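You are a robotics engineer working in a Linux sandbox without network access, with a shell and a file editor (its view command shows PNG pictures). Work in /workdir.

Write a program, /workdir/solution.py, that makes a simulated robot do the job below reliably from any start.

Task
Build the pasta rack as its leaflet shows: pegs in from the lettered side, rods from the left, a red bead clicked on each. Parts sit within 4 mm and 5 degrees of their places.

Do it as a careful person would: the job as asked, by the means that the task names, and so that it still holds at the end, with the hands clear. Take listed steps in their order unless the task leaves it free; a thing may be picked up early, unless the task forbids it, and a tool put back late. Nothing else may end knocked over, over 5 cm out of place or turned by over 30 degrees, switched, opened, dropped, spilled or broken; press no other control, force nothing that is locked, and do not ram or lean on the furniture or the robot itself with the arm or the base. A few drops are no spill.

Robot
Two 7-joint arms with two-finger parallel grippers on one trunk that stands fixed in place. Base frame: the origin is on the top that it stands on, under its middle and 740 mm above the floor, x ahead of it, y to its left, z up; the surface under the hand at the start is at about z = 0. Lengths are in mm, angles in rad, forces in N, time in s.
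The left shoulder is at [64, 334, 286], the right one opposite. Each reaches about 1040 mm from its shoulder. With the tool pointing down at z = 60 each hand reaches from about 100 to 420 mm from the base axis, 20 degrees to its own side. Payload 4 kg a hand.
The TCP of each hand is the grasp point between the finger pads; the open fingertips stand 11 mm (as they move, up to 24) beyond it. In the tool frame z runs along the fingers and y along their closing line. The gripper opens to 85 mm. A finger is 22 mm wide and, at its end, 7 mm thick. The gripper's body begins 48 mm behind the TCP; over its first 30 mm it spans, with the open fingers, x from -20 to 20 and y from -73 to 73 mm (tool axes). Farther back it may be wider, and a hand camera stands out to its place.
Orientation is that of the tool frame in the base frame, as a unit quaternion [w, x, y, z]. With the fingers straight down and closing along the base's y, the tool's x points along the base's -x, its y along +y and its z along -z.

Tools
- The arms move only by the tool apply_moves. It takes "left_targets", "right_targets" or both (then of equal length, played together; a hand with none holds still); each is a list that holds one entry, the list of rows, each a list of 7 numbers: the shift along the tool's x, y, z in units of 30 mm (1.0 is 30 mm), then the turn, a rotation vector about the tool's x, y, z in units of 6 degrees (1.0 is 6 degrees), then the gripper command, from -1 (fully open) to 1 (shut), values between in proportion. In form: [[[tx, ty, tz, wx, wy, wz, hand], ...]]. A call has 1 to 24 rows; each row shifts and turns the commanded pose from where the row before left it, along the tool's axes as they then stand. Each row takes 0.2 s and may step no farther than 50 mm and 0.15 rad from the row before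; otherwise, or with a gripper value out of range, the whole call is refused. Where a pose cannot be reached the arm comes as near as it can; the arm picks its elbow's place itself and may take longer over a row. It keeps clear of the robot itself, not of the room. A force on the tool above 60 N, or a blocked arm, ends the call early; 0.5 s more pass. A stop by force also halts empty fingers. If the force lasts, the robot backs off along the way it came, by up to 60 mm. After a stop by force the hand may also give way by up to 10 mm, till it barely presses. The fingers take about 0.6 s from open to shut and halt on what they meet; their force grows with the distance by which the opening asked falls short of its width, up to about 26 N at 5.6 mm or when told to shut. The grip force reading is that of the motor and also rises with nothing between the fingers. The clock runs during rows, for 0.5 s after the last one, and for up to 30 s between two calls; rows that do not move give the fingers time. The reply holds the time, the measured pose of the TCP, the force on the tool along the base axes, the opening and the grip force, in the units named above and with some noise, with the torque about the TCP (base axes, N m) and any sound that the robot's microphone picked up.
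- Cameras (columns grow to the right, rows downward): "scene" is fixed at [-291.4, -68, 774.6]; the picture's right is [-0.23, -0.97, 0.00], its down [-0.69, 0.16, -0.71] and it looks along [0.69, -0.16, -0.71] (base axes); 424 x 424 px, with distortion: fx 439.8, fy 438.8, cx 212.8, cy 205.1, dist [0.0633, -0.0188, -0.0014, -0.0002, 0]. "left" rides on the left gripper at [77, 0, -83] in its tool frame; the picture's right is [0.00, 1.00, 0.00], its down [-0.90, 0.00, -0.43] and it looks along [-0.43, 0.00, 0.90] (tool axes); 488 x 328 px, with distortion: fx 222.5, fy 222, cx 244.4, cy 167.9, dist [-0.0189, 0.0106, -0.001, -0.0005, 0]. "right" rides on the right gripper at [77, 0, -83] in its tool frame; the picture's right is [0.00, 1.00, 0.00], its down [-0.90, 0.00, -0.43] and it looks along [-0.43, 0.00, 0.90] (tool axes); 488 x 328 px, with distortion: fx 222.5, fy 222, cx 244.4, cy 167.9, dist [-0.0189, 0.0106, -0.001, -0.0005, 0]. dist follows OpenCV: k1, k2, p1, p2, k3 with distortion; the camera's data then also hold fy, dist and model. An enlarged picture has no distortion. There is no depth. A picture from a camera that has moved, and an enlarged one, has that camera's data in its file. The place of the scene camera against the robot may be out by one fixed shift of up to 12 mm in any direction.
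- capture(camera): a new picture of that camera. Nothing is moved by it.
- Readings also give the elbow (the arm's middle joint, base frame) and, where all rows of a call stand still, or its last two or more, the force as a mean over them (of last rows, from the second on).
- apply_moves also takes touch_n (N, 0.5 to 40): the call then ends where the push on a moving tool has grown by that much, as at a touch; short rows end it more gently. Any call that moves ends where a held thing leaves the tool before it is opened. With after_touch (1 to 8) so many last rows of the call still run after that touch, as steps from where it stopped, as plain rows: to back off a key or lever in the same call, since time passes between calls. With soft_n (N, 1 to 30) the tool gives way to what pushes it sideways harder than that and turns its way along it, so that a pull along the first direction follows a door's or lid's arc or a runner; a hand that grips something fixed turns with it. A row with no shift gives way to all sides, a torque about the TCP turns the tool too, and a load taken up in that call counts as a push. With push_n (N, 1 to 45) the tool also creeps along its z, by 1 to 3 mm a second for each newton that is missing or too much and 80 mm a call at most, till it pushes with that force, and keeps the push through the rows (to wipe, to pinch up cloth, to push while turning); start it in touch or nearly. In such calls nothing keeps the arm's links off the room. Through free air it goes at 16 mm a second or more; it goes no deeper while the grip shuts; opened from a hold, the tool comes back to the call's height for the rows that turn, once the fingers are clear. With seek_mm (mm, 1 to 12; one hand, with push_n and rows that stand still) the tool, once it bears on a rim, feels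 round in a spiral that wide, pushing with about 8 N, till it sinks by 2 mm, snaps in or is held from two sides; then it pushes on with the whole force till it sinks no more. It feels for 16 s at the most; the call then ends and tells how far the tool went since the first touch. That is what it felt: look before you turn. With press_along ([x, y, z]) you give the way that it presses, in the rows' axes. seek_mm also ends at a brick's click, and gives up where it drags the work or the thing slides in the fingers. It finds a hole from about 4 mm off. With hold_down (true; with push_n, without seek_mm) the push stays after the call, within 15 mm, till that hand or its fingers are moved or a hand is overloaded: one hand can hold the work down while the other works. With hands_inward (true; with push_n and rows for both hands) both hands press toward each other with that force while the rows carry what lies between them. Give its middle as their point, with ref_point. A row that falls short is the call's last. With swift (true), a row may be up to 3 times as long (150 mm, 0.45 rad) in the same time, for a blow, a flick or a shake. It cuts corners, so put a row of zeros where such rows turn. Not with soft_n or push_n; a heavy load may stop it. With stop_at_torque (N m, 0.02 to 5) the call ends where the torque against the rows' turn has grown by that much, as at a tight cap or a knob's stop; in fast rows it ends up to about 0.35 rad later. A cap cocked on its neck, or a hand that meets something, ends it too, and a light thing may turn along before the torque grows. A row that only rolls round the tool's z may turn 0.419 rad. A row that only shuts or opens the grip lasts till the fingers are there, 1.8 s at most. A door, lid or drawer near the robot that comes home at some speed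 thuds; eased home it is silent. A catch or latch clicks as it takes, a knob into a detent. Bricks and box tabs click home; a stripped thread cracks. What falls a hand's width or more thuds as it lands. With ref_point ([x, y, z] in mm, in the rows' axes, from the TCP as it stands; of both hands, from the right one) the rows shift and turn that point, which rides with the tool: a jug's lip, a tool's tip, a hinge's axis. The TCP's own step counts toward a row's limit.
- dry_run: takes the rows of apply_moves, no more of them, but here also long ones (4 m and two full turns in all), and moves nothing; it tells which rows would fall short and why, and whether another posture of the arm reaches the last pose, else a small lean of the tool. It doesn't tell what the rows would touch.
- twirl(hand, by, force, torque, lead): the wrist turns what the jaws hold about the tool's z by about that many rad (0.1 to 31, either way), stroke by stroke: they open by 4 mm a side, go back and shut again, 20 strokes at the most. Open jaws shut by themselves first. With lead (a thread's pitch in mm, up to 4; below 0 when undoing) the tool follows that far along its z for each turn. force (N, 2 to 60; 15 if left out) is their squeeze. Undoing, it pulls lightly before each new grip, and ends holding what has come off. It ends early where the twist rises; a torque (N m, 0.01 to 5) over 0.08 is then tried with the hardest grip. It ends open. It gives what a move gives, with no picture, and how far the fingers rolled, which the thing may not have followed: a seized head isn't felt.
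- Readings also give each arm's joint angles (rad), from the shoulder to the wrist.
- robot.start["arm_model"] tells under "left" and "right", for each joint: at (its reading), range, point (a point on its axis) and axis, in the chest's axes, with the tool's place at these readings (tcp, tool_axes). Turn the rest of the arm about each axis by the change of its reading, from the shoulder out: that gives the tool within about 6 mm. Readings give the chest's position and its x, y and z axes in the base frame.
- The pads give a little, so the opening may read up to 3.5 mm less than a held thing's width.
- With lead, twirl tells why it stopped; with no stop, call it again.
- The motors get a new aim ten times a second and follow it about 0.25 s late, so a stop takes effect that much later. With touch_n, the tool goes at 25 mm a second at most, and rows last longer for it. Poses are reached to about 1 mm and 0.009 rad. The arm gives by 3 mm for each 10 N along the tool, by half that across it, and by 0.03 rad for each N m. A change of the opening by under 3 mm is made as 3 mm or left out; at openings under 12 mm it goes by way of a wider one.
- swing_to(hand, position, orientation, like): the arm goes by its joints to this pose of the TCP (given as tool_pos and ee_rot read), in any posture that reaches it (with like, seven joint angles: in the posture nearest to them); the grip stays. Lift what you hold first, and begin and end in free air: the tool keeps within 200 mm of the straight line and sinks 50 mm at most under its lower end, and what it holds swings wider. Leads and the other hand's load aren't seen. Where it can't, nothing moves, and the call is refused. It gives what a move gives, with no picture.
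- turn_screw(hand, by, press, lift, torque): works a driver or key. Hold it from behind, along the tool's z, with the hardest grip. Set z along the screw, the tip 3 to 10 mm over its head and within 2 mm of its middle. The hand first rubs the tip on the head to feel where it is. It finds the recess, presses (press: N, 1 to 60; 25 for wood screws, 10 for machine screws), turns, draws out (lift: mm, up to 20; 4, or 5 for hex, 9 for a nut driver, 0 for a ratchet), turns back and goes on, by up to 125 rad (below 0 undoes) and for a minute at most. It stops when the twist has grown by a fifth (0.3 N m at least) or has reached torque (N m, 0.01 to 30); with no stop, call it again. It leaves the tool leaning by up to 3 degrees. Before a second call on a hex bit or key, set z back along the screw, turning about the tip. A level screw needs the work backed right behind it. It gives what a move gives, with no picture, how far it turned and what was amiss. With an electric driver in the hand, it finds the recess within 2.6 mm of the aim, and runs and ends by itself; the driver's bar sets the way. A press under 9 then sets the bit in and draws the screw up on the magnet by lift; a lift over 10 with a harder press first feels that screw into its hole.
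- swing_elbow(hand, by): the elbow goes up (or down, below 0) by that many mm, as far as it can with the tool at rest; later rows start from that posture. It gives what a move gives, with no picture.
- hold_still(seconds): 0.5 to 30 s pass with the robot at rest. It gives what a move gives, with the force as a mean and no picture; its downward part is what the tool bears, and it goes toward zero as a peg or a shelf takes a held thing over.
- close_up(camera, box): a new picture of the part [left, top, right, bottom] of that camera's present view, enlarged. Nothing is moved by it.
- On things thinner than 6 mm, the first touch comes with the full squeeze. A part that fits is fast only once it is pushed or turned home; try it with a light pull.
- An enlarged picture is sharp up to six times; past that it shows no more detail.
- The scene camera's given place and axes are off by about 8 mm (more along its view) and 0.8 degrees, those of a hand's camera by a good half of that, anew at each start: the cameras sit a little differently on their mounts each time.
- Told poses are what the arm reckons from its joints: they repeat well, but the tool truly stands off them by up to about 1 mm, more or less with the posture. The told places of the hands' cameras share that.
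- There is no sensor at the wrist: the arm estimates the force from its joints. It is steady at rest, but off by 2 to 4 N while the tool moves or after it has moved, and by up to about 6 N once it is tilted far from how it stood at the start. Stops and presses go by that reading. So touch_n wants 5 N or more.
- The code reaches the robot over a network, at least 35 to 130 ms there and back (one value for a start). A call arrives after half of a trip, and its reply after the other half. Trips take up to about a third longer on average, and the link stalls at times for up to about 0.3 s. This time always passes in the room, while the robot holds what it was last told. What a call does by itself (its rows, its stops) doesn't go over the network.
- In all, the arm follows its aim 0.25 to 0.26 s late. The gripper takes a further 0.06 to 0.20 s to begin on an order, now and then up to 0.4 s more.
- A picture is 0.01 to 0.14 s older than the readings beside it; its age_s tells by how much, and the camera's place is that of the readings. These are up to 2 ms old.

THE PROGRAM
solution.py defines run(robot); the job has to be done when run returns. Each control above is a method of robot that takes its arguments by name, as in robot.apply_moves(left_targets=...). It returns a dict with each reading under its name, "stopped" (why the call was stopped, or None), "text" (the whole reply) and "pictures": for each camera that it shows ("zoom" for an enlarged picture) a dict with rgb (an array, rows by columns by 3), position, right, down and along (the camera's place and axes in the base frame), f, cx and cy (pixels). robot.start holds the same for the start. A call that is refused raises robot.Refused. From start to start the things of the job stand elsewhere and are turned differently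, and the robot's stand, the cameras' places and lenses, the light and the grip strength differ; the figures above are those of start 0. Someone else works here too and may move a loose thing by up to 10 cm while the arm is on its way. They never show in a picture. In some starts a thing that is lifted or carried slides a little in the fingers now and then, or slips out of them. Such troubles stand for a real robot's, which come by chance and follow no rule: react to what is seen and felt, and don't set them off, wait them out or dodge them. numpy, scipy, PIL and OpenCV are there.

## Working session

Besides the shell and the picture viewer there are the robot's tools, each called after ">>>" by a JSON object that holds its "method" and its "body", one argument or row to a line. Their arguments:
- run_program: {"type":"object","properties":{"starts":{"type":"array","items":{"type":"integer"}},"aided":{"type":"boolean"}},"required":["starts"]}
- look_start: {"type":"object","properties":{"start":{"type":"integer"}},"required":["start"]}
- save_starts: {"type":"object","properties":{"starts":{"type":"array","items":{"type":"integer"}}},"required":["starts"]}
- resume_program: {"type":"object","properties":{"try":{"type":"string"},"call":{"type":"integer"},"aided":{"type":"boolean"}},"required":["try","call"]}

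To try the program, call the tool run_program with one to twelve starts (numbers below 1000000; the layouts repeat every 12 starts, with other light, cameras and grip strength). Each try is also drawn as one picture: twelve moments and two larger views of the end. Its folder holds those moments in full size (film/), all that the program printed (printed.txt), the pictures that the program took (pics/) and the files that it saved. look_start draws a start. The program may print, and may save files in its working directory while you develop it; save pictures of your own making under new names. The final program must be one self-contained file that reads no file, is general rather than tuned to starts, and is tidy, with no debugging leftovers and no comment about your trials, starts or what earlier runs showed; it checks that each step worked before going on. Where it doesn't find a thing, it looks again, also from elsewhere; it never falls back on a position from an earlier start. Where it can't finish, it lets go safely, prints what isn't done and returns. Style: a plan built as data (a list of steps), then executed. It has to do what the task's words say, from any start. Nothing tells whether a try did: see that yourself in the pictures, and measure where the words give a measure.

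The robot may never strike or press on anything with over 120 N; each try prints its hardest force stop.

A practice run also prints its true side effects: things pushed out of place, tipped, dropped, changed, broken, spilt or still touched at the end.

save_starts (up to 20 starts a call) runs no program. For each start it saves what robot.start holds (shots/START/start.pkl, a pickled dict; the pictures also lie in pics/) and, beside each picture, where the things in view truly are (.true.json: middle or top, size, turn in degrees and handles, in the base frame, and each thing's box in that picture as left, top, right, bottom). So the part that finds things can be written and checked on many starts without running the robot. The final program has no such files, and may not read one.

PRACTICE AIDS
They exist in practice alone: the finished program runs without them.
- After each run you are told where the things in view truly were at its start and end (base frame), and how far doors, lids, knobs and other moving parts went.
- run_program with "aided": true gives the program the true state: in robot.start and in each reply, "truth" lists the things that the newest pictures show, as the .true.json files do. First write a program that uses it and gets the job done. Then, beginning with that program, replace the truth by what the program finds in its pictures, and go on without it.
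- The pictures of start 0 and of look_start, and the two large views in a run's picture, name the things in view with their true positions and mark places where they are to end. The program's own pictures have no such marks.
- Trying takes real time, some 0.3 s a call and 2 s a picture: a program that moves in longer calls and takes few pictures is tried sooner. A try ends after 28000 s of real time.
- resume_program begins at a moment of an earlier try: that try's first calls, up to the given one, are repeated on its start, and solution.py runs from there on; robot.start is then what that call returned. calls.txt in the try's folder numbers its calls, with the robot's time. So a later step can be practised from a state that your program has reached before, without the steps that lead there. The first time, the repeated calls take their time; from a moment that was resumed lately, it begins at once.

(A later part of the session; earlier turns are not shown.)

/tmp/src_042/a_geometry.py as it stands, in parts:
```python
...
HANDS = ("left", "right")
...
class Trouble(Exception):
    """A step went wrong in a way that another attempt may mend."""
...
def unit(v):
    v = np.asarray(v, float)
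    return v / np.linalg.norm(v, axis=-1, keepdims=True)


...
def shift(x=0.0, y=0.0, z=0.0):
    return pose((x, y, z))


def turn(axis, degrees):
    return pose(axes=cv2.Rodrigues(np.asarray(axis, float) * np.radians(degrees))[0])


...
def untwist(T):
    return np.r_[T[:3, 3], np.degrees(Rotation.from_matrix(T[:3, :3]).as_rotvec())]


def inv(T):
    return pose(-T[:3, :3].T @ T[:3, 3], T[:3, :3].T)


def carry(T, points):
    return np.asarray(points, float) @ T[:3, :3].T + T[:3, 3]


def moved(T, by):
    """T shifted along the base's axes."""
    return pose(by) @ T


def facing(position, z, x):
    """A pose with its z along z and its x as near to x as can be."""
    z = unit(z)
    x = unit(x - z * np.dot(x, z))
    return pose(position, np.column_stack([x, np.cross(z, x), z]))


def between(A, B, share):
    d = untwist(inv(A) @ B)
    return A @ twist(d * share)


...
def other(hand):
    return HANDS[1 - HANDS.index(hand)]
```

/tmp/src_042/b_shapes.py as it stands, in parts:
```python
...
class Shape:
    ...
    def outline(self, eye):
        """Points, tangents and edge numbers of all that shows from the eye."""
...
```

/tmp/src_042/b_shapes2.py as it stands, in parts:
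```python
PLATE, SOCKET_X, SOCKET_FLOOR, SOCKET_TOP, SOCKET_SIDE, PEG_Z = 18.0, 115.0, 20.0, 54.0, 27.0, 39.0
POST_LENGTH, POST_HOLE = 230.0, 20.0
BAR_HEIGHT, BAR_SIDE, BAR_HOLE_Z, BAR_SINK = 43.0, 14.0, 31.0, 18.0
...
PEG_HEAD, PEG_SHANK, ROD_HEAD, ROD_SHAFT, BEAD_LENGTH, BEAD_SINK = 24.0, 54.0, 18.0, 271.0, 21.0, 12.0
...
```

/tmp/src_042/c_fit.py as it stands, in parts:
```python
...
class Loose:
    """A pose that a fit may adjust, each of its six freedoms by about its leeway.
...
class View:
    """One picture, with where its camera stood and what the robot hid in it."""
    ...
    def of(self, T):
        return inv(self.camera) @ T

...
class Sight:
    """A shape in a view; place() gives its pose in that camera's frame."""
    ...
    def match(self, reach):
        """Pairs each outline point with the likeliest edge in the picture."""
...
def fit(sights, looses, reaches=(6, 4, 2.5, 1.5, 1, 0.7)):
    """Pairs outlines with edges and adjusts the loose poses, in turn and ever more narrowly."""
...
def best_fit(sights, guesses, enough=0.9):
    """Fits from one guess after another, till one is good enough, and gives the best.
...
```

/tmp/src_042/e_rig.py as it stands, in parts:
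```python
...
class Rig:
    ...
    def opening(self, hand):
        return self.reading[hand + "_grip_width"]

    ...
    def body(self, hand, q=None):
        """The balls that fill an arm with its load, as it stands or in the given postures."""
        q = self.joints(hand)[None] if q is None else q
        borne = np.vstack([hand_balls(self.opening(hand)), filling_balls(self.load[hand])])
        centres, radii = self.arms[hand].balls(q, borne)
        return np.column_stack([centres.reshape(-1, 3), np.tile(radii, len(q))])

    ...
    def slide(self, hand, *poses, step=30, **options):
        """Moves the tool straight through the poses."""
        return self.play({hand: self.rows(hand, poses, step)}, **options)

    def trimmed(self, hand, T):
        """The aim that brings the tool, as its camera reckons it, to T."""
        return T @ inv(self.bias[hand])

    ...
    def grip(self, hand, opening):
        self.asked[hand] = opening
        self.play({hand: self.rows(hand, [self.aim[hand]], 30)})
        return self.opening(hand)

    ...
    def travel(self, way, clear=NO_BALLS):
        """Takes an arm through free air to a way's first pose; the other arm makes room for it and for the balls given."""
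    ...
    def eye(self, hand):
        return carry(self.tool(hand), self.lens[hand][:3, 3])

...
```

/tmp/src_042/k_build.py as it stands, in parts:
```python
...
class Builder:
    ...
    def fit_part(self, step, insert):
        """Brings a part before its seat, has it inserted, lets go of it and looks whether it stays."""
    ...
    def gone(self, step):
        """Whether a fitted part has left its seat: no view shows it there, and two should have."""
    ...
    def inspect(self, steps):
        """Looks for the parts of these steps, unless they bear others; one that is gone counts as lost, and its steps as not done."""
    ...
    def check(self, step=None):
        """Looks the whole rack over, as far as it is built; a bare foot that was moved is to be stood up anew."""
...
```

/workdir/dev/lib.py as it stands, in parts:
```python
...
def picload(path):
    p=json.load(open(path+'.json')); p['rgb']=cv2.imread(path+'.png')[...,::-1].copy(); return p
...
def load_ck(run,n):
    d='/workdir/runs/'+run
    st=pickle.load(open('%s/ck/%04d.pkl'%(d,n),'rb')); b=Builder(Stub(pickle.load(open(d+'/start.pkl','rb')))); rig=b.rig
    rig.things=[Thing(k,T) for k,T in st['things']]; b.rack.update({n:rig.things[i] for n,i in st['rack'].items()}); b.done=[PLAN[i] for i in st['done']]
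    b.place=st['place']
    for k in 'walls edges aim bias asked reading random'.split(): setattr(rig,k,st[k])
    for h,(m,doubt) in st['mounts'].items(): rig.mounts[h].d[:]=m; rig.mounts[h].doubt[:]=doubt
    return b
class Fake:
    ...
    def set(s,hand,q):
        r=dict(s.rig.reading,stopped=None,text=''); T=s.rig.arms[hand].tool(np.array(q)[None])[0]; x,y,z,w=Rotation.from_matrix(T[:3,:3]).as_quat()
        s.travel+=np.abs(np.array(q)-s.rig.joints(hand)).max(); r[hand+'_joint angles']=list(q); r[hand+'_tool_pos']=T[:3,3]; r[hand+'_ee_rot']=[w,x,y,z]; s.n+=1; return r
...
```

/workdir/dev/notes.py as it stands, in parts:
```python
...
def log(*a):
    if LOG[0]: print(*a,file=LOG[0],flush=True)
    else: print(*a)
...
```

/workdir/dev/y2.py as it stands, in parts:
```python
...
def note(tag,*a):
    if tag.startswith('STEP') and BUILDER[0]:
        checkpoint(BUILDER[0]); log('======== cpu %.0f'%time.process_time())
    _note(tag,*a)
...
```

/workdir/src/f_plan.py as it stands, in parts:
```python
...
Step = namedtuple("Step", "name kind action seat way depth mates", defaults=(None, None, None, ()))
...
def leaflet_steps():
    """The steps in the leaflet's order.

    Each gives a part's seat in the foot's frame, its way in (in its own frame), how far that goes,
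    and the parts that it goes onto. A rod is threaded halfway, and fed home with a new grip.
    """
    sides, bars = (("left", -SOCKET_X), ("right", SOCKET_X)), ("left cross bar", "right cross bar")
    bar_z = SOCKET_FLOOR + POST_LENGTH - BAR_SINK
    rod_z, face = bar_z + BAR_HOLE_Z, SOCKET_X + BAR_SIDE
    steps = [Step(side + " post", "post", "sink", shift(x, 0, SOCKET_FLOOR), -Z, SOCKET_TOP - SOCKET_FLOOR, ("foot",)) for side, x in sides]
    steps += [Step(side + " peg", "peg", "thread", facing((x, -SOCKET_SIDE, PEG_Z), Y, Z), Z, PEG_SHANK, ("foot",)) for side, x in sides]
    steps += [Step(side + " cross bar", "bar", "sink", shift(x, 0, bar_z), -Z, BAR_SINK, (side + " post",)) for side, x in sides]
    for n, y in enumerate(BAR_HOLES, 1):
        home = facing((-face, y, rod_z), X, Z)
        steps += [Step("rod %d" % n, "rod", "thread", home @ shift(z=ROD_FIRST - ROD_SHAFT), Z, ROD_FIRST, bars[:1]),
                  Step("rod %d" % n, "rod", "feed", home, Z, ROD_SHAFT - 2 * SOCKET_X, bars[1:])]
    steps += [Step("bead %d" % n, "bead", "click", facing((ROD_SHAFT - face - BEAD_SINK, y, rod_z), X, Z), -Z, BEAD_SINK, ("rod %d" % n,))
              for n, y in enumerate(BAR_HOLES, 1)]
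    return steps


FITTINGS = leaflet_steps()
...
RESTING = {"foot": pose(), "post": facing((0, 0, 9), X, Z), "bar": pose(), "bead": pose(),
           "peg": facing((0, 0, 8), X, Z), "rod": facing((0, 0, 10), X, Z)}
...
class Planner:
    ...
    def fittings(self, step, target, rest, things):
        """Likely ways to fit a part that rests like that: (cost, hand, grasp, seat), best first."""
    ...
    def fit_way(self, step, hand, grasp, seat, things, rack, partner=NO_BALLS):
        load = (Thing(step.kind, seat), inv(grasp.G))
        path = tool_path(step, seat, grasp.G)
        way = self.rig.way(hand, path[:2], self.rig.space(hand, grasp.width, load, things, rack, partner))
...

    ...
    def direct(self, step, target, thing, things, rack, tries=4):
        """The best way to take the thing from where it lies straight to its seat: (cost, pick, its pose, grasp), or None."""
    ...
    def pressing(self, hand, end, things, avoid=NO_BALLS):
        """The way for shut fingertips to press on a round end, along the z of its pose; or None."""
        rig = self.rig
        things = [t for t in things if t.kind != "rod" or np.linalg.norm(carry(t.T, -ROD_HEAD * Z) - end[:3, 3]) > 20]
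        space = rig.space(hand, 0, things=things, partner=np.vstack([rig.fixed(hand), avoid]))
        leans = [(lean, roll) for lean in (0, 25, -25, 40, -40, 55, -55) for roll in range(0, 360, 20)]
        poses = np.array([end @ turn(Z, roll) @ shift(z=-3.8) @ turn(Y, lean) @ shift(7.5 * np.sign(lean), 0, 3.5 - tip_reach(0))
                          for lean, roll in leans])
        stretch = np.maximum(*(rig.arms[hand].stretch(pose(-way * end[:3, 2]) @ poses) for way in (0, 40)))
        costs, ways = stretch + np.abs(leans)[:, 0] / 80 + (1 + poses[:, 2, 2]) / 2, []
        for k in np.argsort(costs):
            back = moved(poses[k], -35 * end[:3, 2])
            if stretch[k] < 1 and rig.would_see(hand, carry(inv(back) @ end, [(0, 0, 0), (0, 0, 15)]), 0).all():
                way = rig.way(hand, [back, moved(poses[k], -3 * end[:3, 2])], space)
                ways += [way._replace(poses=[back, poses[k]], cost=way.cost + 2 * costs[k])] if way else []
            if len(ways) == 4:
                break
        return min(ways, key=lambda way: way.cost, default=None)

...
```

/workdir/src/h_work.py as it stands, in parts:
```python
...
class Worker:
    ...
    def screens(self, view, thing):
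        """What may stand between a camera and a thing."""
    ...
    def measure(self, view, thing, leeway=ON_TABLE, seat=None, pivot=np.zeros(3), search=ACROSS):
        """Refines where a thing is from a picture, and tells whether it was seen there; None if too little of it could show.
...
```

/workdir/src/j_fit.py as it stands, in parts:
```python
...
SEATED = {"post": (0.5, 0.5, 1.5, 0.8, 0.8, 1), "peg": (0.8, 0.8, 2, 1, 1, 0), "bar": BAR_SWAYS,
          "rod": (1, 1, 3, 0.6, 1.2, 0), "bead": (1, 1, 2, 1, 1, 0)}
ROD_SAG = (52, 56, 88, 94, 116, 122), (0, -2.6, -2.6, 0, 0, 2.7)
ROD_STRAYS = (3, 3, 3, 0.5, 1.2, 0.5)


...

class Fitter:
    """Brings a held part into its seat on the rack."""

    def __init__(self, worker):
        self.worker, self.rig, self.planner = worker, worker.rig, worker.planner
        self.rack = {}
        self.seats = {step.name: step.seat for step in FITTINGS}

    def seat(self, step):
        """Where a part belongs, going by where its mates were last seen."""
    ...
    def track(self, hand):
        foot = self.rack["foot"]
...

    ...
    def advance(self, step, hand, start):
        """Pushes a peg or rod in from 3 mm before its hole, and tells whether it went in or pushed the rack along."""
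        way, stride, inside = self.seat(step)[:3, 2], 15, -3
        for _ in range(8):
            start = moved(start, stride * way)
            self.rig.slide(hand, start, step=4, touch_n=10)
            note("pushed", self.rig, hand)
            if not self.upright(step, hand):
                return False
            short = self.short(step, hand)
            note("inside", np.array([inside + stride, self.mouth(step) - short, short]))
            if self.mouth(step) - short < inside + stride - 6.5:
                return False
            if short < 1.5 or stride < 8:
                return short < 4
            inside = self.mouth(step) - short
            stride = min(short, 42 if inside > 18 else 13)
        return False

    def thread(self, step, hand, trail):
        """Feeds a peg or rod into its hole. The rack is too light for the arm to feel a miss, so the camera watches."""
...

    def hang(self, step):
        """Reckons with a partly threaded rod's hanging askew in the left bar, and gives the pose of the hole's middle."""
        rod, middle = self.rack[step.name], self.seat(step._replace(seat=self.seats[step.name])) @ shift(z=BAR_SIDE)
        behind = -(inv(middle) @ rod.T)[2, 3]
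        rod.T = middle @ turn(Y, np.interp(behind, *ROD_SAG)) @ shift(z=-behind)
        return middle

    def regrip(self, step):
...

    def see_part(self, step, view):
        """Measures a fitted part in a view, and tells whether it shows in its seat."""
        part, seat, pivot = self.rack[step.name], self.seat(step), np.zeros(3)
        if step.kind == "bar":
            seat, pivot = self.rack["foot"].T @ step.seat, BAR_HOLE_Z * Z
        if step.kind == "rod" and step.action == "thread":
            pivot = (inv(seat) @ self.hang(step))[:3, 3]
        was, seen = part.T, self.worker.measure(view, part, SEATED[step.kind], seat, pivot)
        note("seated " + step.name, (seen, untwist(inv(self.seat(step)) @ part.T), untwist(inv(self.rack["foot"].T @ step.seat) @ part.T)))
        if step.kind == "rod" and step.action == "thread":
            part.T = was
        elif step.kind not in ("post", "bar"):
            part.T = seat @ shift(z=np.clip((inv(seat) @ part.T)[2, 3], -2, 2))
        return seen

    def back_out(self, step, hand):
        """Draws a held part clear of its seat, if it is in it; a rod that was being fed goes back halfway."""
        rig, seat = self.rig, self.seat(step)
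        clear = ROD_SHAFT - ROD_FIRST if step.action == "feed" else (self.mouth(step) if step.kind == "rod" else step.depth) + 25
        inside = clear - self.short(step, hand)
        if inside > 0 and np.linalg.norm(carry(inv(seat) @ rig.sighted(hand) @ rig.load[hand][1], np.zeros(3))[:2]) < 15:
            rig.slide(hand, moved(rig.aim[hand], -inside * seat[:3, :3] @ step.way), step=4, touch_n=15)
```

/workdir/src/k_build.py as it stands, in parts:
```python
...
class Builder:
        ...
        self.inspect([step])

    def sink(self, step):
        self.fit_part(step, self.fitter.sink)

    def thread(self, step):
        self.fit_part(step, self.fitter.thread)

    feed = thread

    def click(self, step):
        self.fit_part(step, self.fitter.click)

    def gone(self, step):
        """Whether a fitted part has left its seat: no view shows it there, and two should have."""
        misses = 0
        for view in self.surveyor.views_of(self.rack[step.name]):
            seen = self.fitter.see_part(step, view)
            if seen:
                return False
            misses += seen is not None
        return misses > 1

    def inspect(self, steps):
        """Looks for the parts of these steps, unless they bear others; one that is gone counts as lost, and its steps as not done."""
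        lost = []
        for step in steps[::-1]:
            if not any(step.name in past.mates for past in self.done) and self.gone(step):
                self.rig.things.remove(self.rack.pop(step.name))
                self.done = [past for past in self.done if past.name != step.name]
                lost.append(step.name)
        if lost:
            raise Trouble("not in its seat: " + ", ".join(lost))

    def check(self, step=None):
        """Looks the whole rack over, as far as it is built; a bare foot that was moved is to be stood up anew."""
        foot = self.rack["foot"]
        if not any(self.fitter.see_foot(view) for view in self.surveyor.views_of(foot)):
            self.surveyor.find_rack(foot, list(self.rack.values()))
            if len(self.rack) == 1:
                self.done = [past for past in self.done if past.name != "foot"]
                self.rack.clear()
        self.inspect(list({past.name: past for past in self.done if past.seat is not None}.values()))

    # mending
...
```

```bash
cd /workdir; sed -n 40,80p dev/proto.py; grep -n "^701 \|^747 \|^377 " runs/042_start51/calls.txt | cut -c1-200; cat runs/042_start51/pics/$(ls runs/042_start51/pics | grep zoom.json | head -1); sed -n 1,126p src/b_shapes.py
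```

```text
    def __init__(s,robot,n=0):
        s.r=robot; s.n=n; s.start=robot.start; s.Refused=robot.Refused; s.f=None
        if False: s.f=open('tape.pkl','wb'); pickle.dump(packed(robot.start),s.f)
    def __getattr__(s,name):
        f=getattr(s.r,name)
        def g(**k):
            try: r=f(**k); s.n+=1
            except s.Refused as e:
                if s.f: pickle.dump((name,k,str(e)),s.f); s.f.flush()
                raise
            if s.f: pickle.dump((name,k,packed(r)),s.f); s.f.flush()
            return r
        return g
class Tape:
    offline=True
    class Refused(Exception): pass
    def __init__(s,run):
        import glob
        s.f=open(glob.glob('/workdir/runs/%s*/tape.pkl'%run)[0],'rb'); s.start=unpacked(pickle.load(s.f))
    def __getattr__(s,name):
        def g(**k):
            n,kk,r=pickle.load(s.f); assert n==name,(n,name)
            if isinstance(r,str): raise s.Refused(r)
            return unpacked(r)
        return g
def say(rig,tag,hand):
    r=rig.reading
    txt=[l for l in r['text'].splitlines() if not l.startswith(('left_','right_','chest','clock','stopped')) and 'joints allow' not in l]
    print('#%d %s t=%.1f pos'%(rig.robot.n,tag,r['clock']),rig.tool(hand)[:3,3],'F',rig.force(hand),'M',r[hand+'_moment'],'open',rig.opening(hand),r[hand+'_grasp_force'],'|',r['stopped'],'|',txt)
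def save(rig,tag,**more):
    st=dict(start=rig.robot.start,things=[(t.kind,t.T) for t in rig.things],aim=rig.aim,asked=rig.asked,
            load={h:l and (rig.things.index(l[0]),l[1]) for h,l in rig.load.items()},n=rig.robot.n,more=more,reading={k:v for k,v in rig.reading.items() if k!='pictures'})
    pickle.dump(st,open('ck_%s.pkl'%tag,'wb')); print('CHECKPOINT',tag,rig.robot.n)
def begin(robot,ck=None):
    robot=Counted(robot)
    if ck:
        st=pickle.load(open(ck,'rb')); robot.start=st['start']; robot.n=st['n']
    rig=Rig(robot); t=start10(rig)
    if ck:
        for a,(k,T) in zip(t,st['things']): a.T=T
        rig.aim,rig.asked,rig.reading=st['aim'],st['asked'],st['reading']
377:377 611.4 s close_up
701:701 1004.0 s close_up
747:747 1068.1 s close_up
{"position": [318.2, 268.5, 297.8], "right": [0.9543, 0.2356, -0.1838], "down": [0.2922, -0.864, 0.4101], "along": [-0.0621, -0.4451, -0.8933], "f": 331.4, "cx": 226.8, "cy": 251.6, "age_s": 0.03}

# ------------------------------------------------------------------ the parts' shapes

class Shape:
    """A wire model of blocks, holes and turned parts, with boxes that stand for its bulk.

    Each of its marks is a point on an edge: place, tangent, the normals of the two faces that
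    meet there, the edge's rounding, whether it shows only in outline, and the edge's number.
    """

    def __init__(self, spacing=3.0):
        self.spacing, self.boxes, self.solid, self.rounds = spacing, [], [], []
        self.marks, self.flanks = np.zeros((0, 15)), np.zeros((0, 5))

    def mark(self, points, tangents, side_a, side_b, rounding=0.0, smooth=False):
        number = self.marks[-1, 14] + 1 if len(self.marks) else 0
        columns = [np.broadcast_to(c, points.shape) for c in (points, tangents, side_a, side_b, (rounding, smooth, number))]
        self.marks = np.vstack([self.marks, np.hstack(columns)])
        return self

    def edge(self, a, b, side_a, side_b, rounding=0.0):
        count = max(4, int(np.linalg.norm(b - a) / self.spacing))
        shares = (np.arange(count)[:, None] + 0.8) / (count + 0.6)
        return self.mark(a + (b - a) * shares, unit(b - a), side_a, side_b, rounding)

    def bulk(self, centre, size):
        self.boxes.append((np.array(centre, float), np.array(size, float) / 2))
        return self

    def block(self, centre, size, rounding=0.0, skip=lambda middle: False):
        centre, half = self.bulk(centre, size).boxes[-1]
        self.solid.append((centre, half - rounding - 0.1))
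        for k, a, b in itertools.product(range(3), (-1, 1), (-1, 1)):
            along, side_a, side_b = np.eye(3)[k], a * np.eye(3)[(k + 1) % 3], b * np.eye(3)[(k + 2) % 3]
            middle = centre + (half - rounding) * (side_a + side_b)
            if not skip(middle):
                self.edge(middle - half * along, middle + half * along, side_a, side_b, rounding)
        return self

    def window(self, centre, half_a, half_b, normal):
        """The rim of a rectangular opening in a face."""
        for (a, b), side in itertools.product(((half_a, half_b), (half_b, half_a)), (-1, 1)):
            self.edge(centre + side * a - b, centre + side * a + b, normal, normal)
        return self

    def hole(self, centre, normal, radius):
        outward = circle(radius) @ facing(centre, normal, np.roll(np.abs(normal), 1))[:3, :3].T
        return self.mark(centre + radius * outward, np.cross(normal, outward), normal, normal)

    def turned(self, profile):
        """A part turned about z; profile holds (radius, z, sharp) from its lower to its upper end."""
        points = np.array([(0, profile[0][1])] + [p[:2] for p in profile] + [(0, profile[-1][1])], float)
        normals = unit(np.diff(points, axis=0)[:, ::-1] * (1, -1))
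        for k, (radius, z, sharp) in enumerate(profile):
            outward = circle(radius)
            faces = [n[0] * outward + n[1] * Z for n in normals[k:k + 2]]
            if normals[k, 0] * normals[k + 1, 1] > normals[k, 1] * normals[k + 1, 0]:
                self.mark(radius * outward + z * Z, np.cross(Z, outward), *faces, smooth=not sharp)
        for k, (a, b, normal) in enumerate(zip(points, points[1:], normals)):
            if normal[0] > 0.1:
                count = int(np.linalg.norm(b - a) / self.spacing) + 2
                line = a + (b - a) * (np.arange(count)[:, None] + 0.5) / count
                self.flanks = np.vstack([self.flanks, np.column_stack([line, np.tile((*normal, -1 - k), (count, 1))])])
        return self

    def round_bulk(self, radius, low, high):
        self.rounds.append((radius, low, high))
        return self.bulk((0, 0, (low + high) / 2), (2 * radius, 2 * radius, high - low))

    def outline(self, eye):
        """Points, tangents and edge numbers of all that shows from the eye."""
        marks = self.marks
        to_eye = unit(eye - marks[:, :3])
        a, b = marks[:, 6:9], marks[:, 9:12]
        facing_a, facing_b = (to_eye * a).sum(1), (to_eye * b).sum(1)
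        rim = facing_a * facing_b < 0
        outward = unit(np.where(rim[:, None], a * np.abs(facing_b)[:, None] + b * np.abs(facing_a)[:, None], a + b))
        shows = rim | ((np.minimum(facing_a, facing_b) > 0.15) & (marks[:, 13] == 0))
        parts = [np.column_stack([marks[:, :3] + marks[:, 12:13] * outward, marks[:, 3:6], marks[:, 14]])[shows]]
        radius, z, across, along, number = self.flanks.T
        cosine = (radius - along * (eye[2] - z) / across) / max(np.hypot(eye[0], eye[1]), 1e-6)
        for side in (-1, 1):
            angle = np.arctan2(eye[1], eye[0]) + side * np.arccos(np.clip(cosine, -1, 1))
            c, s = np.cos(angle), np.sin(angle)
            parts.append(np.column_stack([radius * c, radius * s, z, -along * c, -along * s, across,
                                          number + side / 4])[np.abs(cosine) < 1])
        marks = np.vstack(parts)
        points, keep = marks[:, :3], np.ones(len(marks), bool)
        for centre, half in self.solid:
            keep &= ~behind_box(eye, points, centre, half)
        for radius, low, high in self.rounds:
            for z in np.linspace(low + 3, high - 0.3, 6):
                share = (z - eye[2]) / (points[:, 2] - eye[2] + 1e-9)
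                crossing = eye[:2] + share[:, None] * (points[:, :2] - eye[:2])
                keep &= ~((share > 0) & (share < 0.97) & (np.linalg.norm(crossing, axis=1) < radius - 0.5))
        return points[keep], marks[keep, 3:6], marks[keep, 6]


def circle(radius):
    angle = np.linspace(0, 2 * np.pi, max(20, int(4 * radius)), endpoint=False)
    return np.column_stack([np.cos(angle), np.sin(angle), 0 * angle])


def corners(shape):
    signs = np.array(list(itertools.product((-1, 1), repeat=3)))
    return np.vstack([centre + half * signs for centre, half in shape.boxes])


def tip_reach(opening):
    """How far the fingertips stand beyond the TCP."""
    return 24 - 57 + np.sqrt(57 ** 2 - (opening / 2 - 5.5) ** 2)


@functools.lru_cache
def finger_boxes(opening):
    """Placed boxes, in the tool's frame, for the pads, links and palm as the hand's camera sees them."""
    tip, pad = tip_reach(opening), opening / 2
    links = [((pad + 4, tip), (pad + 4, tip - 38), 22, 8), ((pad + 10, tip - 9), (pad + 10, tip - 50), 15, 8),
             ((pad + 8, tip - 47), (pad + 31, tip - 51), 15, 13), ((13, -78), (pad + 8, tip - 42), 36, 13),
             ((pad + 23, tip - 46), (53.5 + 0.11 * opening, -64 - 0.22 * opening), 26, 13)]
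    boxes = [(shift(z=78), np.array([22, 30, 22]))]
    for (*ends, width, thickness), side in itertools.product(links, (1, -1)):
        a, b = (np.array([0, side * y, z]) for y, z in ends)
        boxes.append((inv(facing((a + b) / 2, b - a, X)), np.array([width, thickness, np.linalg.norm(b - a)]) / 2))
    return boxes
```

```bash
cd /workdir; sed -n 1,89p src/b_shapes2.py; cat > dev/x21.py <<'E'
exec(open('/workdir/dev/lib.py').read())
import re,os
def pics_of(run):
    d='/workdir/runs/'+run
    calls=[l.split() for l in open(d+'/calls.txt') if re.match(r'\d+ ',l)]
    takes=[int(c[0]) for c in calls if c[3] in ('capture','close_up')]
    files=sorted((f for f in glob.glob(d+'/pics/*.png') if not f.split('/')[-1].startswith('000_')),key=lambda f:int(f.split('/')[-1].split('_')[0]))
    return dict(zip(takes,(f[:-4] for f in files)))
def cases(run):
    cks=sorted(int(os.path.basename(f)[:4]) for f in glob.glob('/workdir/runs/%s/ck/*.pkl'%run)); P=pics_of(run); cur=''
    for l in open('/workdir/runs/%s/log.txt'%run):
        m=re.match(r'#(\d+) STEP (.*) [\d.]+$',l)
        if m: cur=m.group(2)
        m=re.match(r'#(\d+) seated (rod \d)',l)
        if m and cur!=m.group(2)+' thread':
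            n=int(m.group(1)); ck=min([c for c in cks if c>=n],default=cks[-1])
            yield n,m.group(2),ck,P[n]
def view_for(b,pic,n,ck):
    rig=b.rig; p=picload(pic); out=[]
    for h in HANDS:
        d=np.linalg.norm(rig.eye(h)-p['position'])
        out.append((d,View(p,rig.mounts[h],h,rig.lens[h],rig.opening(h))))
    out.sort(key=lambda e:e[0])
    return [out[0][1]] if out[0][0]<3 else [o[1] for o in out]
if __name__=='__main__':
  for run in sys.argv[1:]:
    for n,name,ck,pic in cases(run):
        b=load_ck(run,ck)
        if name not in b.rack: continue
        step=[s for s in FITTINGS if s.name==name][-1]; f=b.fitter; rod=b.rack[name]; best=None
        for view in view_for(b,pic,n,ck):
            middle=f.seat(step)@shift(z=BAR_SIDE); screens=b.worker.screens(view,rod); sc=[]
            for out in range(0,120,10):
                s=-1
                for yaw in (0,) if out<45 else (0,-3,3):
                    l=Loose(middle@turn(Y,np.interp(out+BAR_SIDE,*ROD_SAG))@turn(X,yaw)@shift(z=-BAR_SIDE-out),(2,2,3,.6,1.2,0),middle)
                    S=[Sight(view,rod.shape,lambda:view.of(l.T),screens)]
                    if len(S[0].outline()[0])<20: continue
                    r=fit(S,[l]); s=max(s,(r.support+r.weakest)/2-.01*l.strain)
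                sc.append(s)
            if best is None or max(sc)>max(best): best=sc
        print(run[4:],n,name,' '.join('%3d'%(100*s) for s in best),'  OUT %d by %.2f'%(10*np.argmax(best),max(best)-best[0]) if np.argmax(best) else '',flush=True)
E
OMP_NUM_THREADS=1 timeout 550 python dev/x21.py 042_start51 > /tmp/a.txt 2>&1 & OMP_NUM_THREADS=1 timeout 550 python dev/x21.py 042_start57 042_start50 042_start52 042_start53 > /tmp/b.txt 2>&1; wait; cat /tmp/a.txt /tmp/b.txt
```

```text
PLATE, SOCKET_X, SOCKET_FLOOR, SOCKET_TOP, SOCKET_SIDE, PEG_Z = 18.0, 115.0, 20.0, 54.0, 27.0, 39.0
POST_LENGTH, POST_HOLE = 230.0, 20.0
BAR_HEIGHT, BAR_SIDE, BAR_HOLE_Z, BAR_SINK = 43.0, 14.0, 31.0, 18.0
BAR_HOLES = (-88.0, -44.0, 0.0, 44.0, 88.0)
PEG_HEAD, PEG_SHANK, ROD_HEAD, ROD_SHAFT, BEAD_LENGTH, BEAD_SINK = 24.0, 54.0, 18.0, 271.0, 21.0, 12.0


def foot_shape(rounding=1.5, socket_rounding=0.5):
    shape = Shape().block((0, 0, PLATE / 2), (300, 130, PLATE), rounding)
    for x in (-SOCKET_X, SOCKET_X):
        shape.block((x, 0, (PLATE + SOCKET_TOP) / 2), (42, 2 * SOCKET_SIDE, SOCKET_TOP - PLATE), socket_rounding,
                    skip=lambda middle: middle[2] < PLATE + 2)
        shape.window(np.array([x, 0, SOCKET_TOP - 0.2]), 9.35 * X, 15.3 * Y, Z)
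        for side in (-1, 1):
            shape.hole(np.array([x, side * SOCKET_SIDE, PEG_Z]), side * Y, 3.6)
    return shape


def post_shape(rounding=1.0):
    shape = Shape().block((0, 0, POST_LENGTH / 2), (18, 30, POST_LENGTH), rounding)
    for side in (-1, 1):
        shape.hole(np.array([0, side * 15, POST_HOLE]), side * Y, 4.2)
    return shape


def bar_shape():
    shape = Shape().block((0, 0, BAR_HEIGHT / 2), (2 * BAR_SIDE, 210, BAR_HEIGHT))
    for y, side in itertools.product(BAR_HOLES, (-1, 1)):
        shape.hole(np.array([side * BAR_SIDE, y, BAR_HOLE_Z]), side * X, 5.45)
    return shape


def pin_shape(head_radius, head, dome, radius, length, tip_radius, chamfer, spacing):
    """A peg or rod along z, with its origin where the head meets the shaft."""
    profile = [(head_radius - dome, -head, 0), (head_radius - 0.3 * dome, 0.3 * dome - head, 0), (head_radius, dome - head, 0),
               (head_radius, 0, 1), (radius, 0, 0), (radius, length - chamfer, 0), (tip_radius, length, 0)]
    return Shape(spacing).turned(profile).round_bulk(head_radius, -head, 0).round_bulk(radius, 0, length)


def bead_shape():
    """A bead along z, with its origin in the mouth of its hole."""
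    profile = [(11, 0, 1), (11, BEAD_LENGTH - 3, 0), (10.1, BEAD_LENGTH - 0.9, 0), (8, BEAD_LENGTH, 0)]
    return Shape(1.5).turned(profile).round_bulk(11, 0, BEAD_LENGTH)


def rest_shape():
    """The stand on which the rods come, two rails and a spine; the rods lie along x."""
    shape = Shape(6).block((-80, 0, 7), (14, 220, 14)).block((80, 0, 7), (14, 220, 14))
    return shape.bulk((0, 0, 4), (160, 20, 8))


def leaflet_shape(width=420, depth=193, height=265, lean=150):
    """A folded card whose printed face looks toward -y and leans back."""
    shape, end = Shape(12), width / 2 * X
    hems, ridge = np.outer((-depth / 2, depth / 2), Y), np.array([0, lean - depth / 2, height])
    for low in np.arange(8) / 8:
        front, back = (hems + low * (ridge - hems))[:, 1]
        shape.bulk((0, (front + back) / 2, (low + 1 / 16) * height), (width, back - front, height / 8))
    for hem, side in zip(hems, (1, -1)):
        normal = side * unit(np.cross(X, ridge - hem))
        for a, b in ((hem - end, hem + end), (hem - end, ridge - end), (hem + end, ridge + end), (ridge - end, ridge + end)):
            shape.edge(a, b, normal, normal)
    return shape


SHAPES = {"foot": foot_shape(), "post": post_shape(), "bar": bar_shape(), "bead": bead_shape(),
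          "rest": rest_shape(), "leaflet": leaflet_shape(),
          "peg": pin_shape(8, PEG_HEAD, 2, 3, PEG_SHANK, 1.9, 3, 1.5),
          "rod": pin_shape(10, ROD_HEAD, 4, 5, ROD_SHAFT, 3, 2.5, 4)}


class Thing:
    """Something on the table: its kind, its shape, where it was last seen and whether it surely lies that way round."""

    def __init__(self, kind, T, shape=None):
        self.kind, self.T, self.shape, self.sure = kind, T, shape or SHAPES[kind], True

    @property
    def middle(self):
        points = corners(self.shape)
        return carry(self.T, (points.min(0) + points.max(0)) / 2)

    @property
    def bottom(self):
        """The height of its lowest point."""
        rims = [radius * circle(10) + z * Z for radius, *ends in self.shape.rounds for z in ends]
        return carry(self.T, np.vstack(rims) if rims else corners(self.shape))[:, 2].min()
start51 377 rod 1  76  64  52  43  37  38  41  37  31  30  29  29 
start51 440 rod 2  79  44  48  36  29  23  26  34  29  28  33  39 
start51 512 rod 3  89  57  54  36  38  36  32  35  47  47  45  44 
start51 582 rod 4  78  43  48  36  38  39  46  33  44  42  44  43 
start51 649 rod 5  67  64  45  20  31  22  27  28  34  35  34  33 
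start51 688 rod 5  78  79  59  60  61  47  54  49  56  50  53  54   OUT 10 by 0.01
start51 691 rod 4  82  67  50  41  41  57  53  49  51  57  56  53 
start51 694 rod 3  74  44  46  31  39  55  52  43  44  45  45  43 
start51 695 rod 2  74  37  42  27  34  48  46  45  42  45  41  43 
start51 701 rod 1  40  26  32  36  39  69  37  55  52  55  51  51   OUT 50 by 0.29
start51 743 rod 5  87  86  65  47  51  50  56  68  66  67  66  48 
start51 744 rod 4  91  49  63  49  59  55  64  74  73  73  56  52 
start51 745 rod 3  89  49  49  36  36  32  39  53  53  50  46  48 
start51 746 rod 2  92  57  57  35  44  37  32  47  50  50  47  43 
start51 747 rod 1  36  32  34  36  52  77  49  59  66  60  61  62   OUT 50 by 0.41
start51 807 rod 5  47  61  40  42  32  31  29  30  29  31  29  28   OUT 10 by 0.14
start51 808 rod 4  84  85  84  86  82  63  62  63  71  62  60  62   OUT 30 by 0.02
start51 811 rod 3  74  42  45  34  36  45  44  41  45  45  47  43 
start51 812 rod 2  90  44  54  32  37  55  53  51  53  53  54  50 
start51 815 rod 1  45  36  39  45  41  73  49  51  63  52  51  49   OUT 50 by 0.28
start51 948 rod 5 -100  15  25  35  31  37  50  51  55  57  53  48   OUT 90 by 1.58
start51 951 rod 5  89  54  43  48  53  60  64  60  60  58  52  47 
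start51 952 rod 4  91  40  60  38  41  54  53  49  42  48  46  43 
start51 955 rod 3  87  43  43  44  35  47  52  48  47  43  45  45 
start51 956 rod 2  80  44  55  55  56  60  56  52  46  38  44  33 
start51 1074 rod 5  91  46  53  48  48  44  51  53  52  55  57  52 
start51 1075 rod 4  87  53  56  53  48  54  50  59  58  63  55  59 
start51 1078 rod 3  85  49  53  44  47  29  51  43  45  38  51  40 
start51 1079 rod 2  86  46  43  33  33  53  53  53  49  49  49  51 
start51 1150 rod 5  90  45  53  47  47  53  57  52  55  49  52  48 
start51 1151 rod 4  88  58  58  54  49  53  57  61  60  57  61  62 
start51 1154 rod 3  67  57  50  46  53  28  44  46  52  46  49  47 
start51 1155 rod 2  84  42  43  31  33  52  55  51  49  54  47  48 
start51 1191 rod 5  28  13  12  18   7  24  43  44  41  41  35  47   OUT 110 by 0.19
start51 1192 rod 4  30  26  24  23  35  50  49  52  58  63  53  50   OUT 90 by 0.33
start51 1193 rod 3  54  48  49  34  18  30  41  41  43  38  41  38 
start51 1196 rod 2  70  68  38  23  24  30  43  42  40  41  40  37 
start51 1204 rod 5  22  19  26  15  17  42  36  41  39  36  37  33   OUT 50 by 0.20
start51 1205 rod 4  36  18  27  17  21  47  46  46  46  45  44  45   OUT 50 by 0.10
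start51 1206 rod 3  92  41  49  34  35  57  58  51  55  53  53  51 
start51 1207 rod 2  88  41  40  42  23  45  45  44  45  42  41  39 
start51 1215 rod 5  42  21  27  20  18  33  31  29  31  28  20  24 
start51 1216 rod 4  33  18  27  17  17  46  45  44  46  47  45  46   OUT 90 by 0.14
start51 1217 rod 3  91  42  48  39  42  55  55  52  54  51  51  51 
start51 1218 rod 2  87  85  44  44  39  49  47  42  46  46  45  41 
start51 1226 rod 5  41  21  26  21  17  32  32  28  29  28  19  26 
start51 1227 rod 4  86  40  26  19  24  49  47  41  51  51  49  47 
start51 1228 rod 3  92  47  49  35  39  54  54  56  56  55  52  53 
start51 1229 rod 2  88  86  41  41  35  50  46  45  47  40  40  39 
start51 1237 rod 5  40  19  27  19  15  32  30  24  27  21  21  19 
start51 1238 rod 4  33  18  28  21  20  46  45  44  52  36  43  45   OUT 80 by 0.18
start51 1239 rod 3  91  42  48  35  41  56  53  51  53  52  51  51 
start51 1240 rod 2  87  84  41  45  29  49  46  46  48  47  42  34 
start51 1248 rod 5  23  12  26  16  18  42  43  40  36  34  36  38   OUT 60 by 0.20
start51 1249 rod 4  34  19  30  15  20  50  49  46  52  42  48  47   OUT 80 by 0.19
start51 1250 rod 3  91  44  48  44  45  52  50  52  54  54  50  51 
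start51 1251 rod 2  85  85  44  44  36  51  51  41  50  45  44  45 
start57 449 rod 1  80  53  60  56  51  43  51  47  44  52  48  51 
start57 504 rod 2  36  52  43  37  31  36  39  42  42  48  48  38   OUT 10 by 0.15
start57 509 rod 2  81  79  49  35  43  50  52  55  50  52  47  48 
start57 581 rod 3  72  53  52  37  33  32  40  39  48  50  45  43 
start57 697 rod 4  78  40  43  23  24  31  39  42  40  39  38  38 
start57 754 rod 5  35  36  25  16  16  14  19  20  21  20  20  20   OUT 10 by 0.01
start57 773 rod 5  59  57  75  40  45  27  33  35  52  45  52  48   OUT 20 by 0.17
start57 776 rod 4  67  77  42  38  27  27  34  38  49  48  48  44   OUT 10 by 0.11
start57 779 rod 3  66  63  85  48  38  31  51  51  52  52  53  46   OUT 20 by 0.19
start57 782 rod 2  62  69  33  36  25  27  32  39  44  46  43  44   OUT 10 by 0.06
start57 785 rod 1  54  52  71  71  49  37  32  42  52  51  52  51   OUT 20 by 0.17
start57 973 rod 5  46  45  90  48  42  41  40  36  49  55  49  51   OUT 20 by 0.44
start57 987 rod 5  52  49  70  34  49  30  32  53  47  48  44  44   OUT 20 by 0.18
start57 1005 rod 5  50  47  69  31  43  28  30  46  46  47  43  42   OUT 20 by 0.19
start57 1021 rod 5  53  49  71  34  47  29  32  49  43  42  43  44   OUT 20 by 0.18
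start57 1037 rod 5  49  51  71  36  46  34  31  48  43  47  43  41   OUT 20 by 0.22
start57 1053 rod 5  49  49  71  33  47  29  31  49  44  46  43  41   OUT 20 by 0.22
start57 1069 rod 5  51  49  70  31  43  29  32  49  42  43  41  41   OUT 20 by 0.20
start50 524 rod 1  73  37  45  25  25  29  35  41  39  38  36  34 
start50 579 rod 2  79  56  59  37  56  57  56  59  52  51  53  46 
start50 636 rod 3  72  41  47  23  23  25  30  37  42  43  40  40 
start50 699 rod 4  81  46  49  26  27  32  35  48  45  44  45  42 
start50 756 rod 5  67  60  52  32  29  33  35  54  51  51  49  48 
start50 859 rod 5  80  86  52  52  24  26  25  24  21  26  26  22   OUT 10 by 0.06
start50 860 rod 4  76  96  63  52  61  49  48  49  51  47  52  48   OUT 10 by 0.20
start50 861 rod 3  55  75  38  41  30  32  40  42  42  41  41  43   OUT 10 by 0.20
start52 504 rod 1  78  41  46  32  35  40  46  45  44  42  40  39 
start52 561 rod 2  64  53  57  47  51  39  50  54  50  53  50  51 
start52 564 rod 2  31  25  33  25  27  30  44  39  44  41  39  34   OUT 60 by 0.13
start52 646 rod 3  96  53  52  39  29  25  24  23  24  26  27  25 
start52 703 rod 4  67  67  42  28  36  37  41  41  39  40  40  38   OUT 10 by 0.00
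start52 764 rod 5  86  39  48  23  25  34  28  32  38  35  34  32 
start52 840 rod 5  88  50  48  33  26  24  24  23  22  25  28  26 
start52 841 rod 4  92  95  53  40  34  31  30  32  32  40  46  39   OUT 10 by 0.03
start52 842 rod 3  86  85  46  32  23  25  30  36  36  42  40  35 
start52 843 rod 2  89  87  43  37  37  40  35  44  43  44  43  35 
start53 668 rod 1  33  71  54  44  35  31  23  31  33  37  35  35   OUT 10 by 0.38
start53 754 rod 2  34  34  31  33  35  31  31  27  26  28  30  40   OUT 110 by 0.06
start53 755 rod 1  61  78  58  56  58  53  44  43  51  46  44  42   OUT 10 by 0.18
start53 787 rod 2  75  45  51  57  55  53  49  48  46  52  43  36 
start53 875 rod 3  84  44  52  36  27  24  22  21  21  26  29  30 
start53 965 rod 4  74  44  43  27  24  36  37  37  40  41  37  36 
start53 1044 rod 5  88  57  56  39  29  24  26  27  29  28  35  37 
```

```bash
cd /workdir; cat > /tmp/e1.py <<'E'
import sys; sys.path.insert(0,'/workdir/dev'); from ed import *
F='/workdir/src/f_plan.py'; J='/workdir/src/j_fit.py'; K='/workdir/src/k_build.py'; H='/workdir/src/h_work.py'
rep(F,'''    steps += [Step(side + " peg", "peg", "thread", facing((x, -SOCKET_SIDE, PEG_Z), Y, Z), Z, PEG_SHANK, ("foot",)) for side, x in sides]
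''','''    steps += [Step(side + " peg", "peg", "pin", facing((x, -SOCKET_SIDE, PEG_Z), Y, Z), Z, PEG_SHANK, ("foot", side + " post"))
              for side, x in sides]
''')
rep(F,'"""The way for shut fingertips to press on a round end, along the z of its pose; or None."""','"""The way for shut fingertips to press on a part\'s end, along the z of its pose; or None."""')
rep(J,'''            if short < 1.5 or stride < 8:
                return short < 4
''','''            if short < 1.5 or stride < 8:
                return short < 6
''')
rep(J,'''    def hang(self, step):
        """Reckons with a partly threaded rod's hanging askew in the left bar, and gives the pose of the hole's middle."""
        rod, middle = self.rack[step.name], self.seat(step._replace(seat=self.seats[step.name])) @ shift(z=BAR_SIDE)
        behind = -(inv(middle) @ rod.T)[2, 3]
        rod.T = middle @ turn(Y, np.interp(behind, *ROD_SAG)) @ shift(z=-behind)
        return middle
''','''    def steady(self, post, helper, avoid):
        """Has the helper's shut fingertips bear down on a post, and tells whether there is a way to.

        The arm gives twice as much along the tool as across it, so it moves aslant to push straight down.
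        """
        rig = self.rig
        way = self.planner.pressing(helper, facing(carry(post.T, POST_LENGTH * Z), -Z, X), rig.things, avoid)
        if way:
            rig.grip(helper, 0)
            rig.travel(way)
            at = rig.trimmed(helper, way.poses[1])
            down = -Z - at[:3, 2] * at[2, 2]
            rig.slide(helper, moved(at, -7 * unit(down)), step=10)
            if rig.slide(helper, moved(at, 7 * unit(down)), step=1.5, touch_n=7):
                note("touched", rig, helper)
                rig.slide(helper, moved(rig.aim[helper], 2.5 * down), step=1.5)
            note("steadied", rig, helper)
        return bool(way)

    def pin(self, step, hand, trail):
        """Threads a peg and pushes it home, while the other hand keeps the light foot from sliding."""
        rig, helper = self.rig, other(hand)
        self.track(hand)
        steadied = self.steady(self.rack[step.mates[1]], helper, rig.body(hand, trail[::2]))
        try:
            self.thread(step, hand, trail)
            rig.slide(hand, moved(rig.aim[hand], 5 * self.seat(step)[:3, 2]), step=1.5, touch_n=7)
            note("home", rig, hand); note("   other", rig, helper)
        finally:
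            if steadied:
                rig.slide(helper, moved(rig.aim[helper], 40 * Z), step=6)

    def hang(self, step):
        """Reckons with a partly threaded rod's hanging askew in the left bar, and gives the pose of the hole's middle."""
        rod, middle = self.rack[step.name], self.seat(step._replace(seat=self.seats[step.name])) @ shift(z=BAR_SIDE)
        rod.T = hanging(middle, -(inv(middle) @ rod.T)[2, 3])
        return middle
''')
rep(J,'''class Fitter:
''','''def hanging(middle, behind):
    """The pose of a rod whose head is so far behind the middle of its hole in the left bar."""
    return middle @ turn(Y, np.interp(behind, *ROD_SAG)) @ shift(z=-behind)


class Fitter:
''')
between(J,'    def see_part(self, step, view):','    def back_out(','''    def lacks(self, step):
        """How far a fitted part is from its seat, along its way in."""
        return -(inv(self.seat(step)) @ self.rack[step.name].T)[:3, 3] @ step.way

    def crept_back(self, step, view):
        """Tells whether a view shows that a fed rod has crept back from its seat, and if so notes where it is."""
        rod, middle = self.rack[step.name], self.seat(step) @ shift(z=BAR_SIDE)
        screens = self.worker.screens(view, rod)
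        guesses = [(0.15 * (out > CREEP), Loose(hanging(middle, BAR_SIDE + out), (2, 2, 3, 0.6 + 3 * abs(side), 1.2, 0), middle, (0, 0, 0, 3 * side, 0, 0)))
                   for out in range(0, 130, 10) for side in ((0,) if out < step.depth else (0, -1, 1))]
        loose, result = best_fit(lambda loose: [Sight(view, rod.shape, lambda: view.of(loose.T), screens)], guesses, 0.7)
        crept = (inv(self.seat(step)) @ loose.T)[2, 3] < -CREEP and result.count > 50 and result.support + result.weakest > 1.3
        note("creep", "rod", Sight(view, rod.shape, lambda: view.of(loose.T), screens), loose, result); note("creep", (crept, (inv(self.seat(step)) @ loose.T)[2, 3].round(1)))
        if crept:
            rod.T = loose.T
        return crept

    def see_part(self, step, view):
        """Measures a fitted part in a view, and tells whether it shows in its seat, or a rod at least in the left bar."""
        part, seat, pivot = self.rack[step.name], self.seat(step), np.zeros(3)
        if step.kind == "bar":
            seat, pivot = self.rack["foot"].T @ step.seat, BAR_HOLE_Z * Z
        if step.action == "thread":
            middle = self.hang(step)
            seat, pivot = part.T, (inv(part.T) @ middle)[:3, 3]
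        seen = self.worker.measure(view, part, SEATED[step.kind], seat, pivot)
        note("seated " + step.name, (seen, untwist(inv(self.seat(step)) @ part.T), untwist(inv(self.rack["foot"].T @ step.seat) @ part.T)))
        if step.kind not in ("post", "bar"):
            part.T = seat @ shift(z=np.clip((inv(seat) @ part.T)[2, 3], -2, 2) * (step.action != "thread"))
        return seen is not None and step.action == "feed" and self.crept_back(step, view) or seen

''')
rep(J,'ROD_STRAYS = (3, 3, 3, 0.5, 1.2, 0.5)\n','ROD_STRAYS, CREEP = (3, 3, 3, 0.5, 1.2, 0.5), 15.0\n')
rep(K,'''    feed = thread

    def click(self, step):
''','''    feed = thread

    def pin(self, step):
        self.fit_part(step, self.fitter.pin)

    def click(self, step):
        self.inspect([past for past in self.done if past.name in step.mates and past.action == "feed"])
''')
between(K,'    def inspect(self, steps):','    def check(self','''    def inspect(self, steps):
        """Looks for the parts of these steps, unless they bear others.

        One that is gone counts as lost, and its steps as not done; a rod that has crept back is to be fed again.
        """
        amiss = []
        for step in steps[::-1]:
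            if any(step.name in past.mates for past in self.done):
                continue
            if self.gone(step):
                self.rig.things.remove(self.rack.pop(step.name))
                self.done = [past for past in self.done if past.name != step.name]
            elif step.action == "feed" and self.fitter.lacks(step) > CREEP:
                self.done = [past for past in self.done if past is not step]
            else:
                continue
            amiss.append(step.name)
        if amiss:
            raise Trouble("not in its seat: " + ", ".join(amiss))

''')
E
python /tmp/e1.py; cat > /tmp/t1.py <<'E'
exec(open('/workdir/dev/lib.py').read())
import re,os
for s in map(int,sys.argv[1:]):
    run='042_start%d'%s; seen=set()
    for l in open('/workdir/runs/%s/log.txt'%run):
        m=re.match(r'#(\d+) STEP (\w+ peg) ',l)
        if not m or m.group(2) in seen: continue
        seen.add(m.group(2)); b=load_ck(run,int(m.group(1))); step=[x for x in FITTINGS if x.name==m.group(2)][0]; rig=b.rig; pl=b.planner
        T=b.rack['foot'].T; target=T@step.seat; rack=list(b.rack.values()); t0=time.time()
        found=[(*w,p) for p in b.loose('peg') for w in [pl.direct(step,target,p,rig.things,rack)] if w]
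        if found: _,pick,_,grasp,_=min(found,key=lambda e:e[0]); hand=pick.hand; way=pl.fit_way(step,hand,grasp,target,rig.things,rack)
        else:
            hand,grasp,way=next((h,g,w) for _,h,g,seat in pl.fittings(step,target,RESTING['peg'],rig.things) for w in [pl.fit_way(step,h,g,seat,rig.things,rack)] if w)
        if not way: print(run,step.name,'noway'); continue
        post=b.rack[step.mates[1]]
        w=pl.pressing(other(hand),facing(carry(post.T,POST_LENGTH*Z),-Z,X),rig.things,rig.body(hand,way.trail[::2]))
        print(run,step.name,hand,'tilt',grasp.tilt,'post',post.T[:2,3].round(),'way',T[:2,1].round(1),'helper',w and (w.poses[1][:3,2].round(2),round(w.cost,1)),'%.0fs'%(time.time()-t0),flush=True)
E
OMP_NUM_THREADS=1 python /tmp/t1.py 48 49 50 51 52 53 > /tmp/a.txt 2>&1 & OMP_NUM_THREADS=1 python /tmp/t1.py 54 55 56 57 58 59 >/tmp/b.txt 2>&1; wait; cat /tmp/a.txt /tmp/b.txt
```

```text
Traceback (most recent call last):
  File "/tmp/t1.py", line 15, in <module>
    post=b.rack[step.mates[1]]
                ~~~~~~~~~~^^^
IndexError: tuple index out of range
Traceback (most recent call last):
  File "/tmp/t1.py", line 15, in <module>
    post=b.rack[step.mates[1]]
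                ~~~~~~~~~~^^^
IndexError: tuple index out of rangeTraceback (most recent call last):
  File "/tmp/e1.py", line 3, in <module>
    rep(F,'''    steps += [Step(side + " peg", "peg", "thread", facing((x, -SOCKET_SIDE, PEG_Z), Y, Z), Z, PEG_SHANK, ("foot",)) for side, x in sides]
    ~~~^^^^^^^^^^^^^^^^^^^^^^^^^^^^^^^^^^^^^^^^^^^^^^^^^^^^^^^^^^^^^^^^^^^^^^^^^^^^^^^^^^^^^^^^^^^^^^^^^^^^^^^^^^^^^^^^^^^^^^^^^^^^^^^^^^^^^^^^^^^^^^^
    ''','''    steps += [Step(side + " peg", "peg", "pin", facing((x, -SOCKET_SIDE, PEG_Z), Y, Z), Z, PEG_SHANK, ("foot", side + " post"))
    ^^^^^^^^^^^^^^^^^^^^^^^^^^^^^^^^^^^^^^^^^^^^^^^^^^^^^^^^^^^^^^^^^^^^^^^^^^^^^^^^^^^^^^^^^^^^^^^^^^^^^^^^^^^^^^^^^^^^^^^^^^^^^^^^^^^^^^
                  for side, x in sides]
                  ^^^^^^^^^^^^^^^^^^^^^
    ''')
    ^^^^
  File "/workdir/dev/ed.py", line 2, in rep
    p='/workdir/src/'+f; s=open(p).read()
                           ~~~~^^^
FileNotFoundError: [Errno 2] No such file or directory: '/workdir/src//workdir/src/f_plan.py'
```

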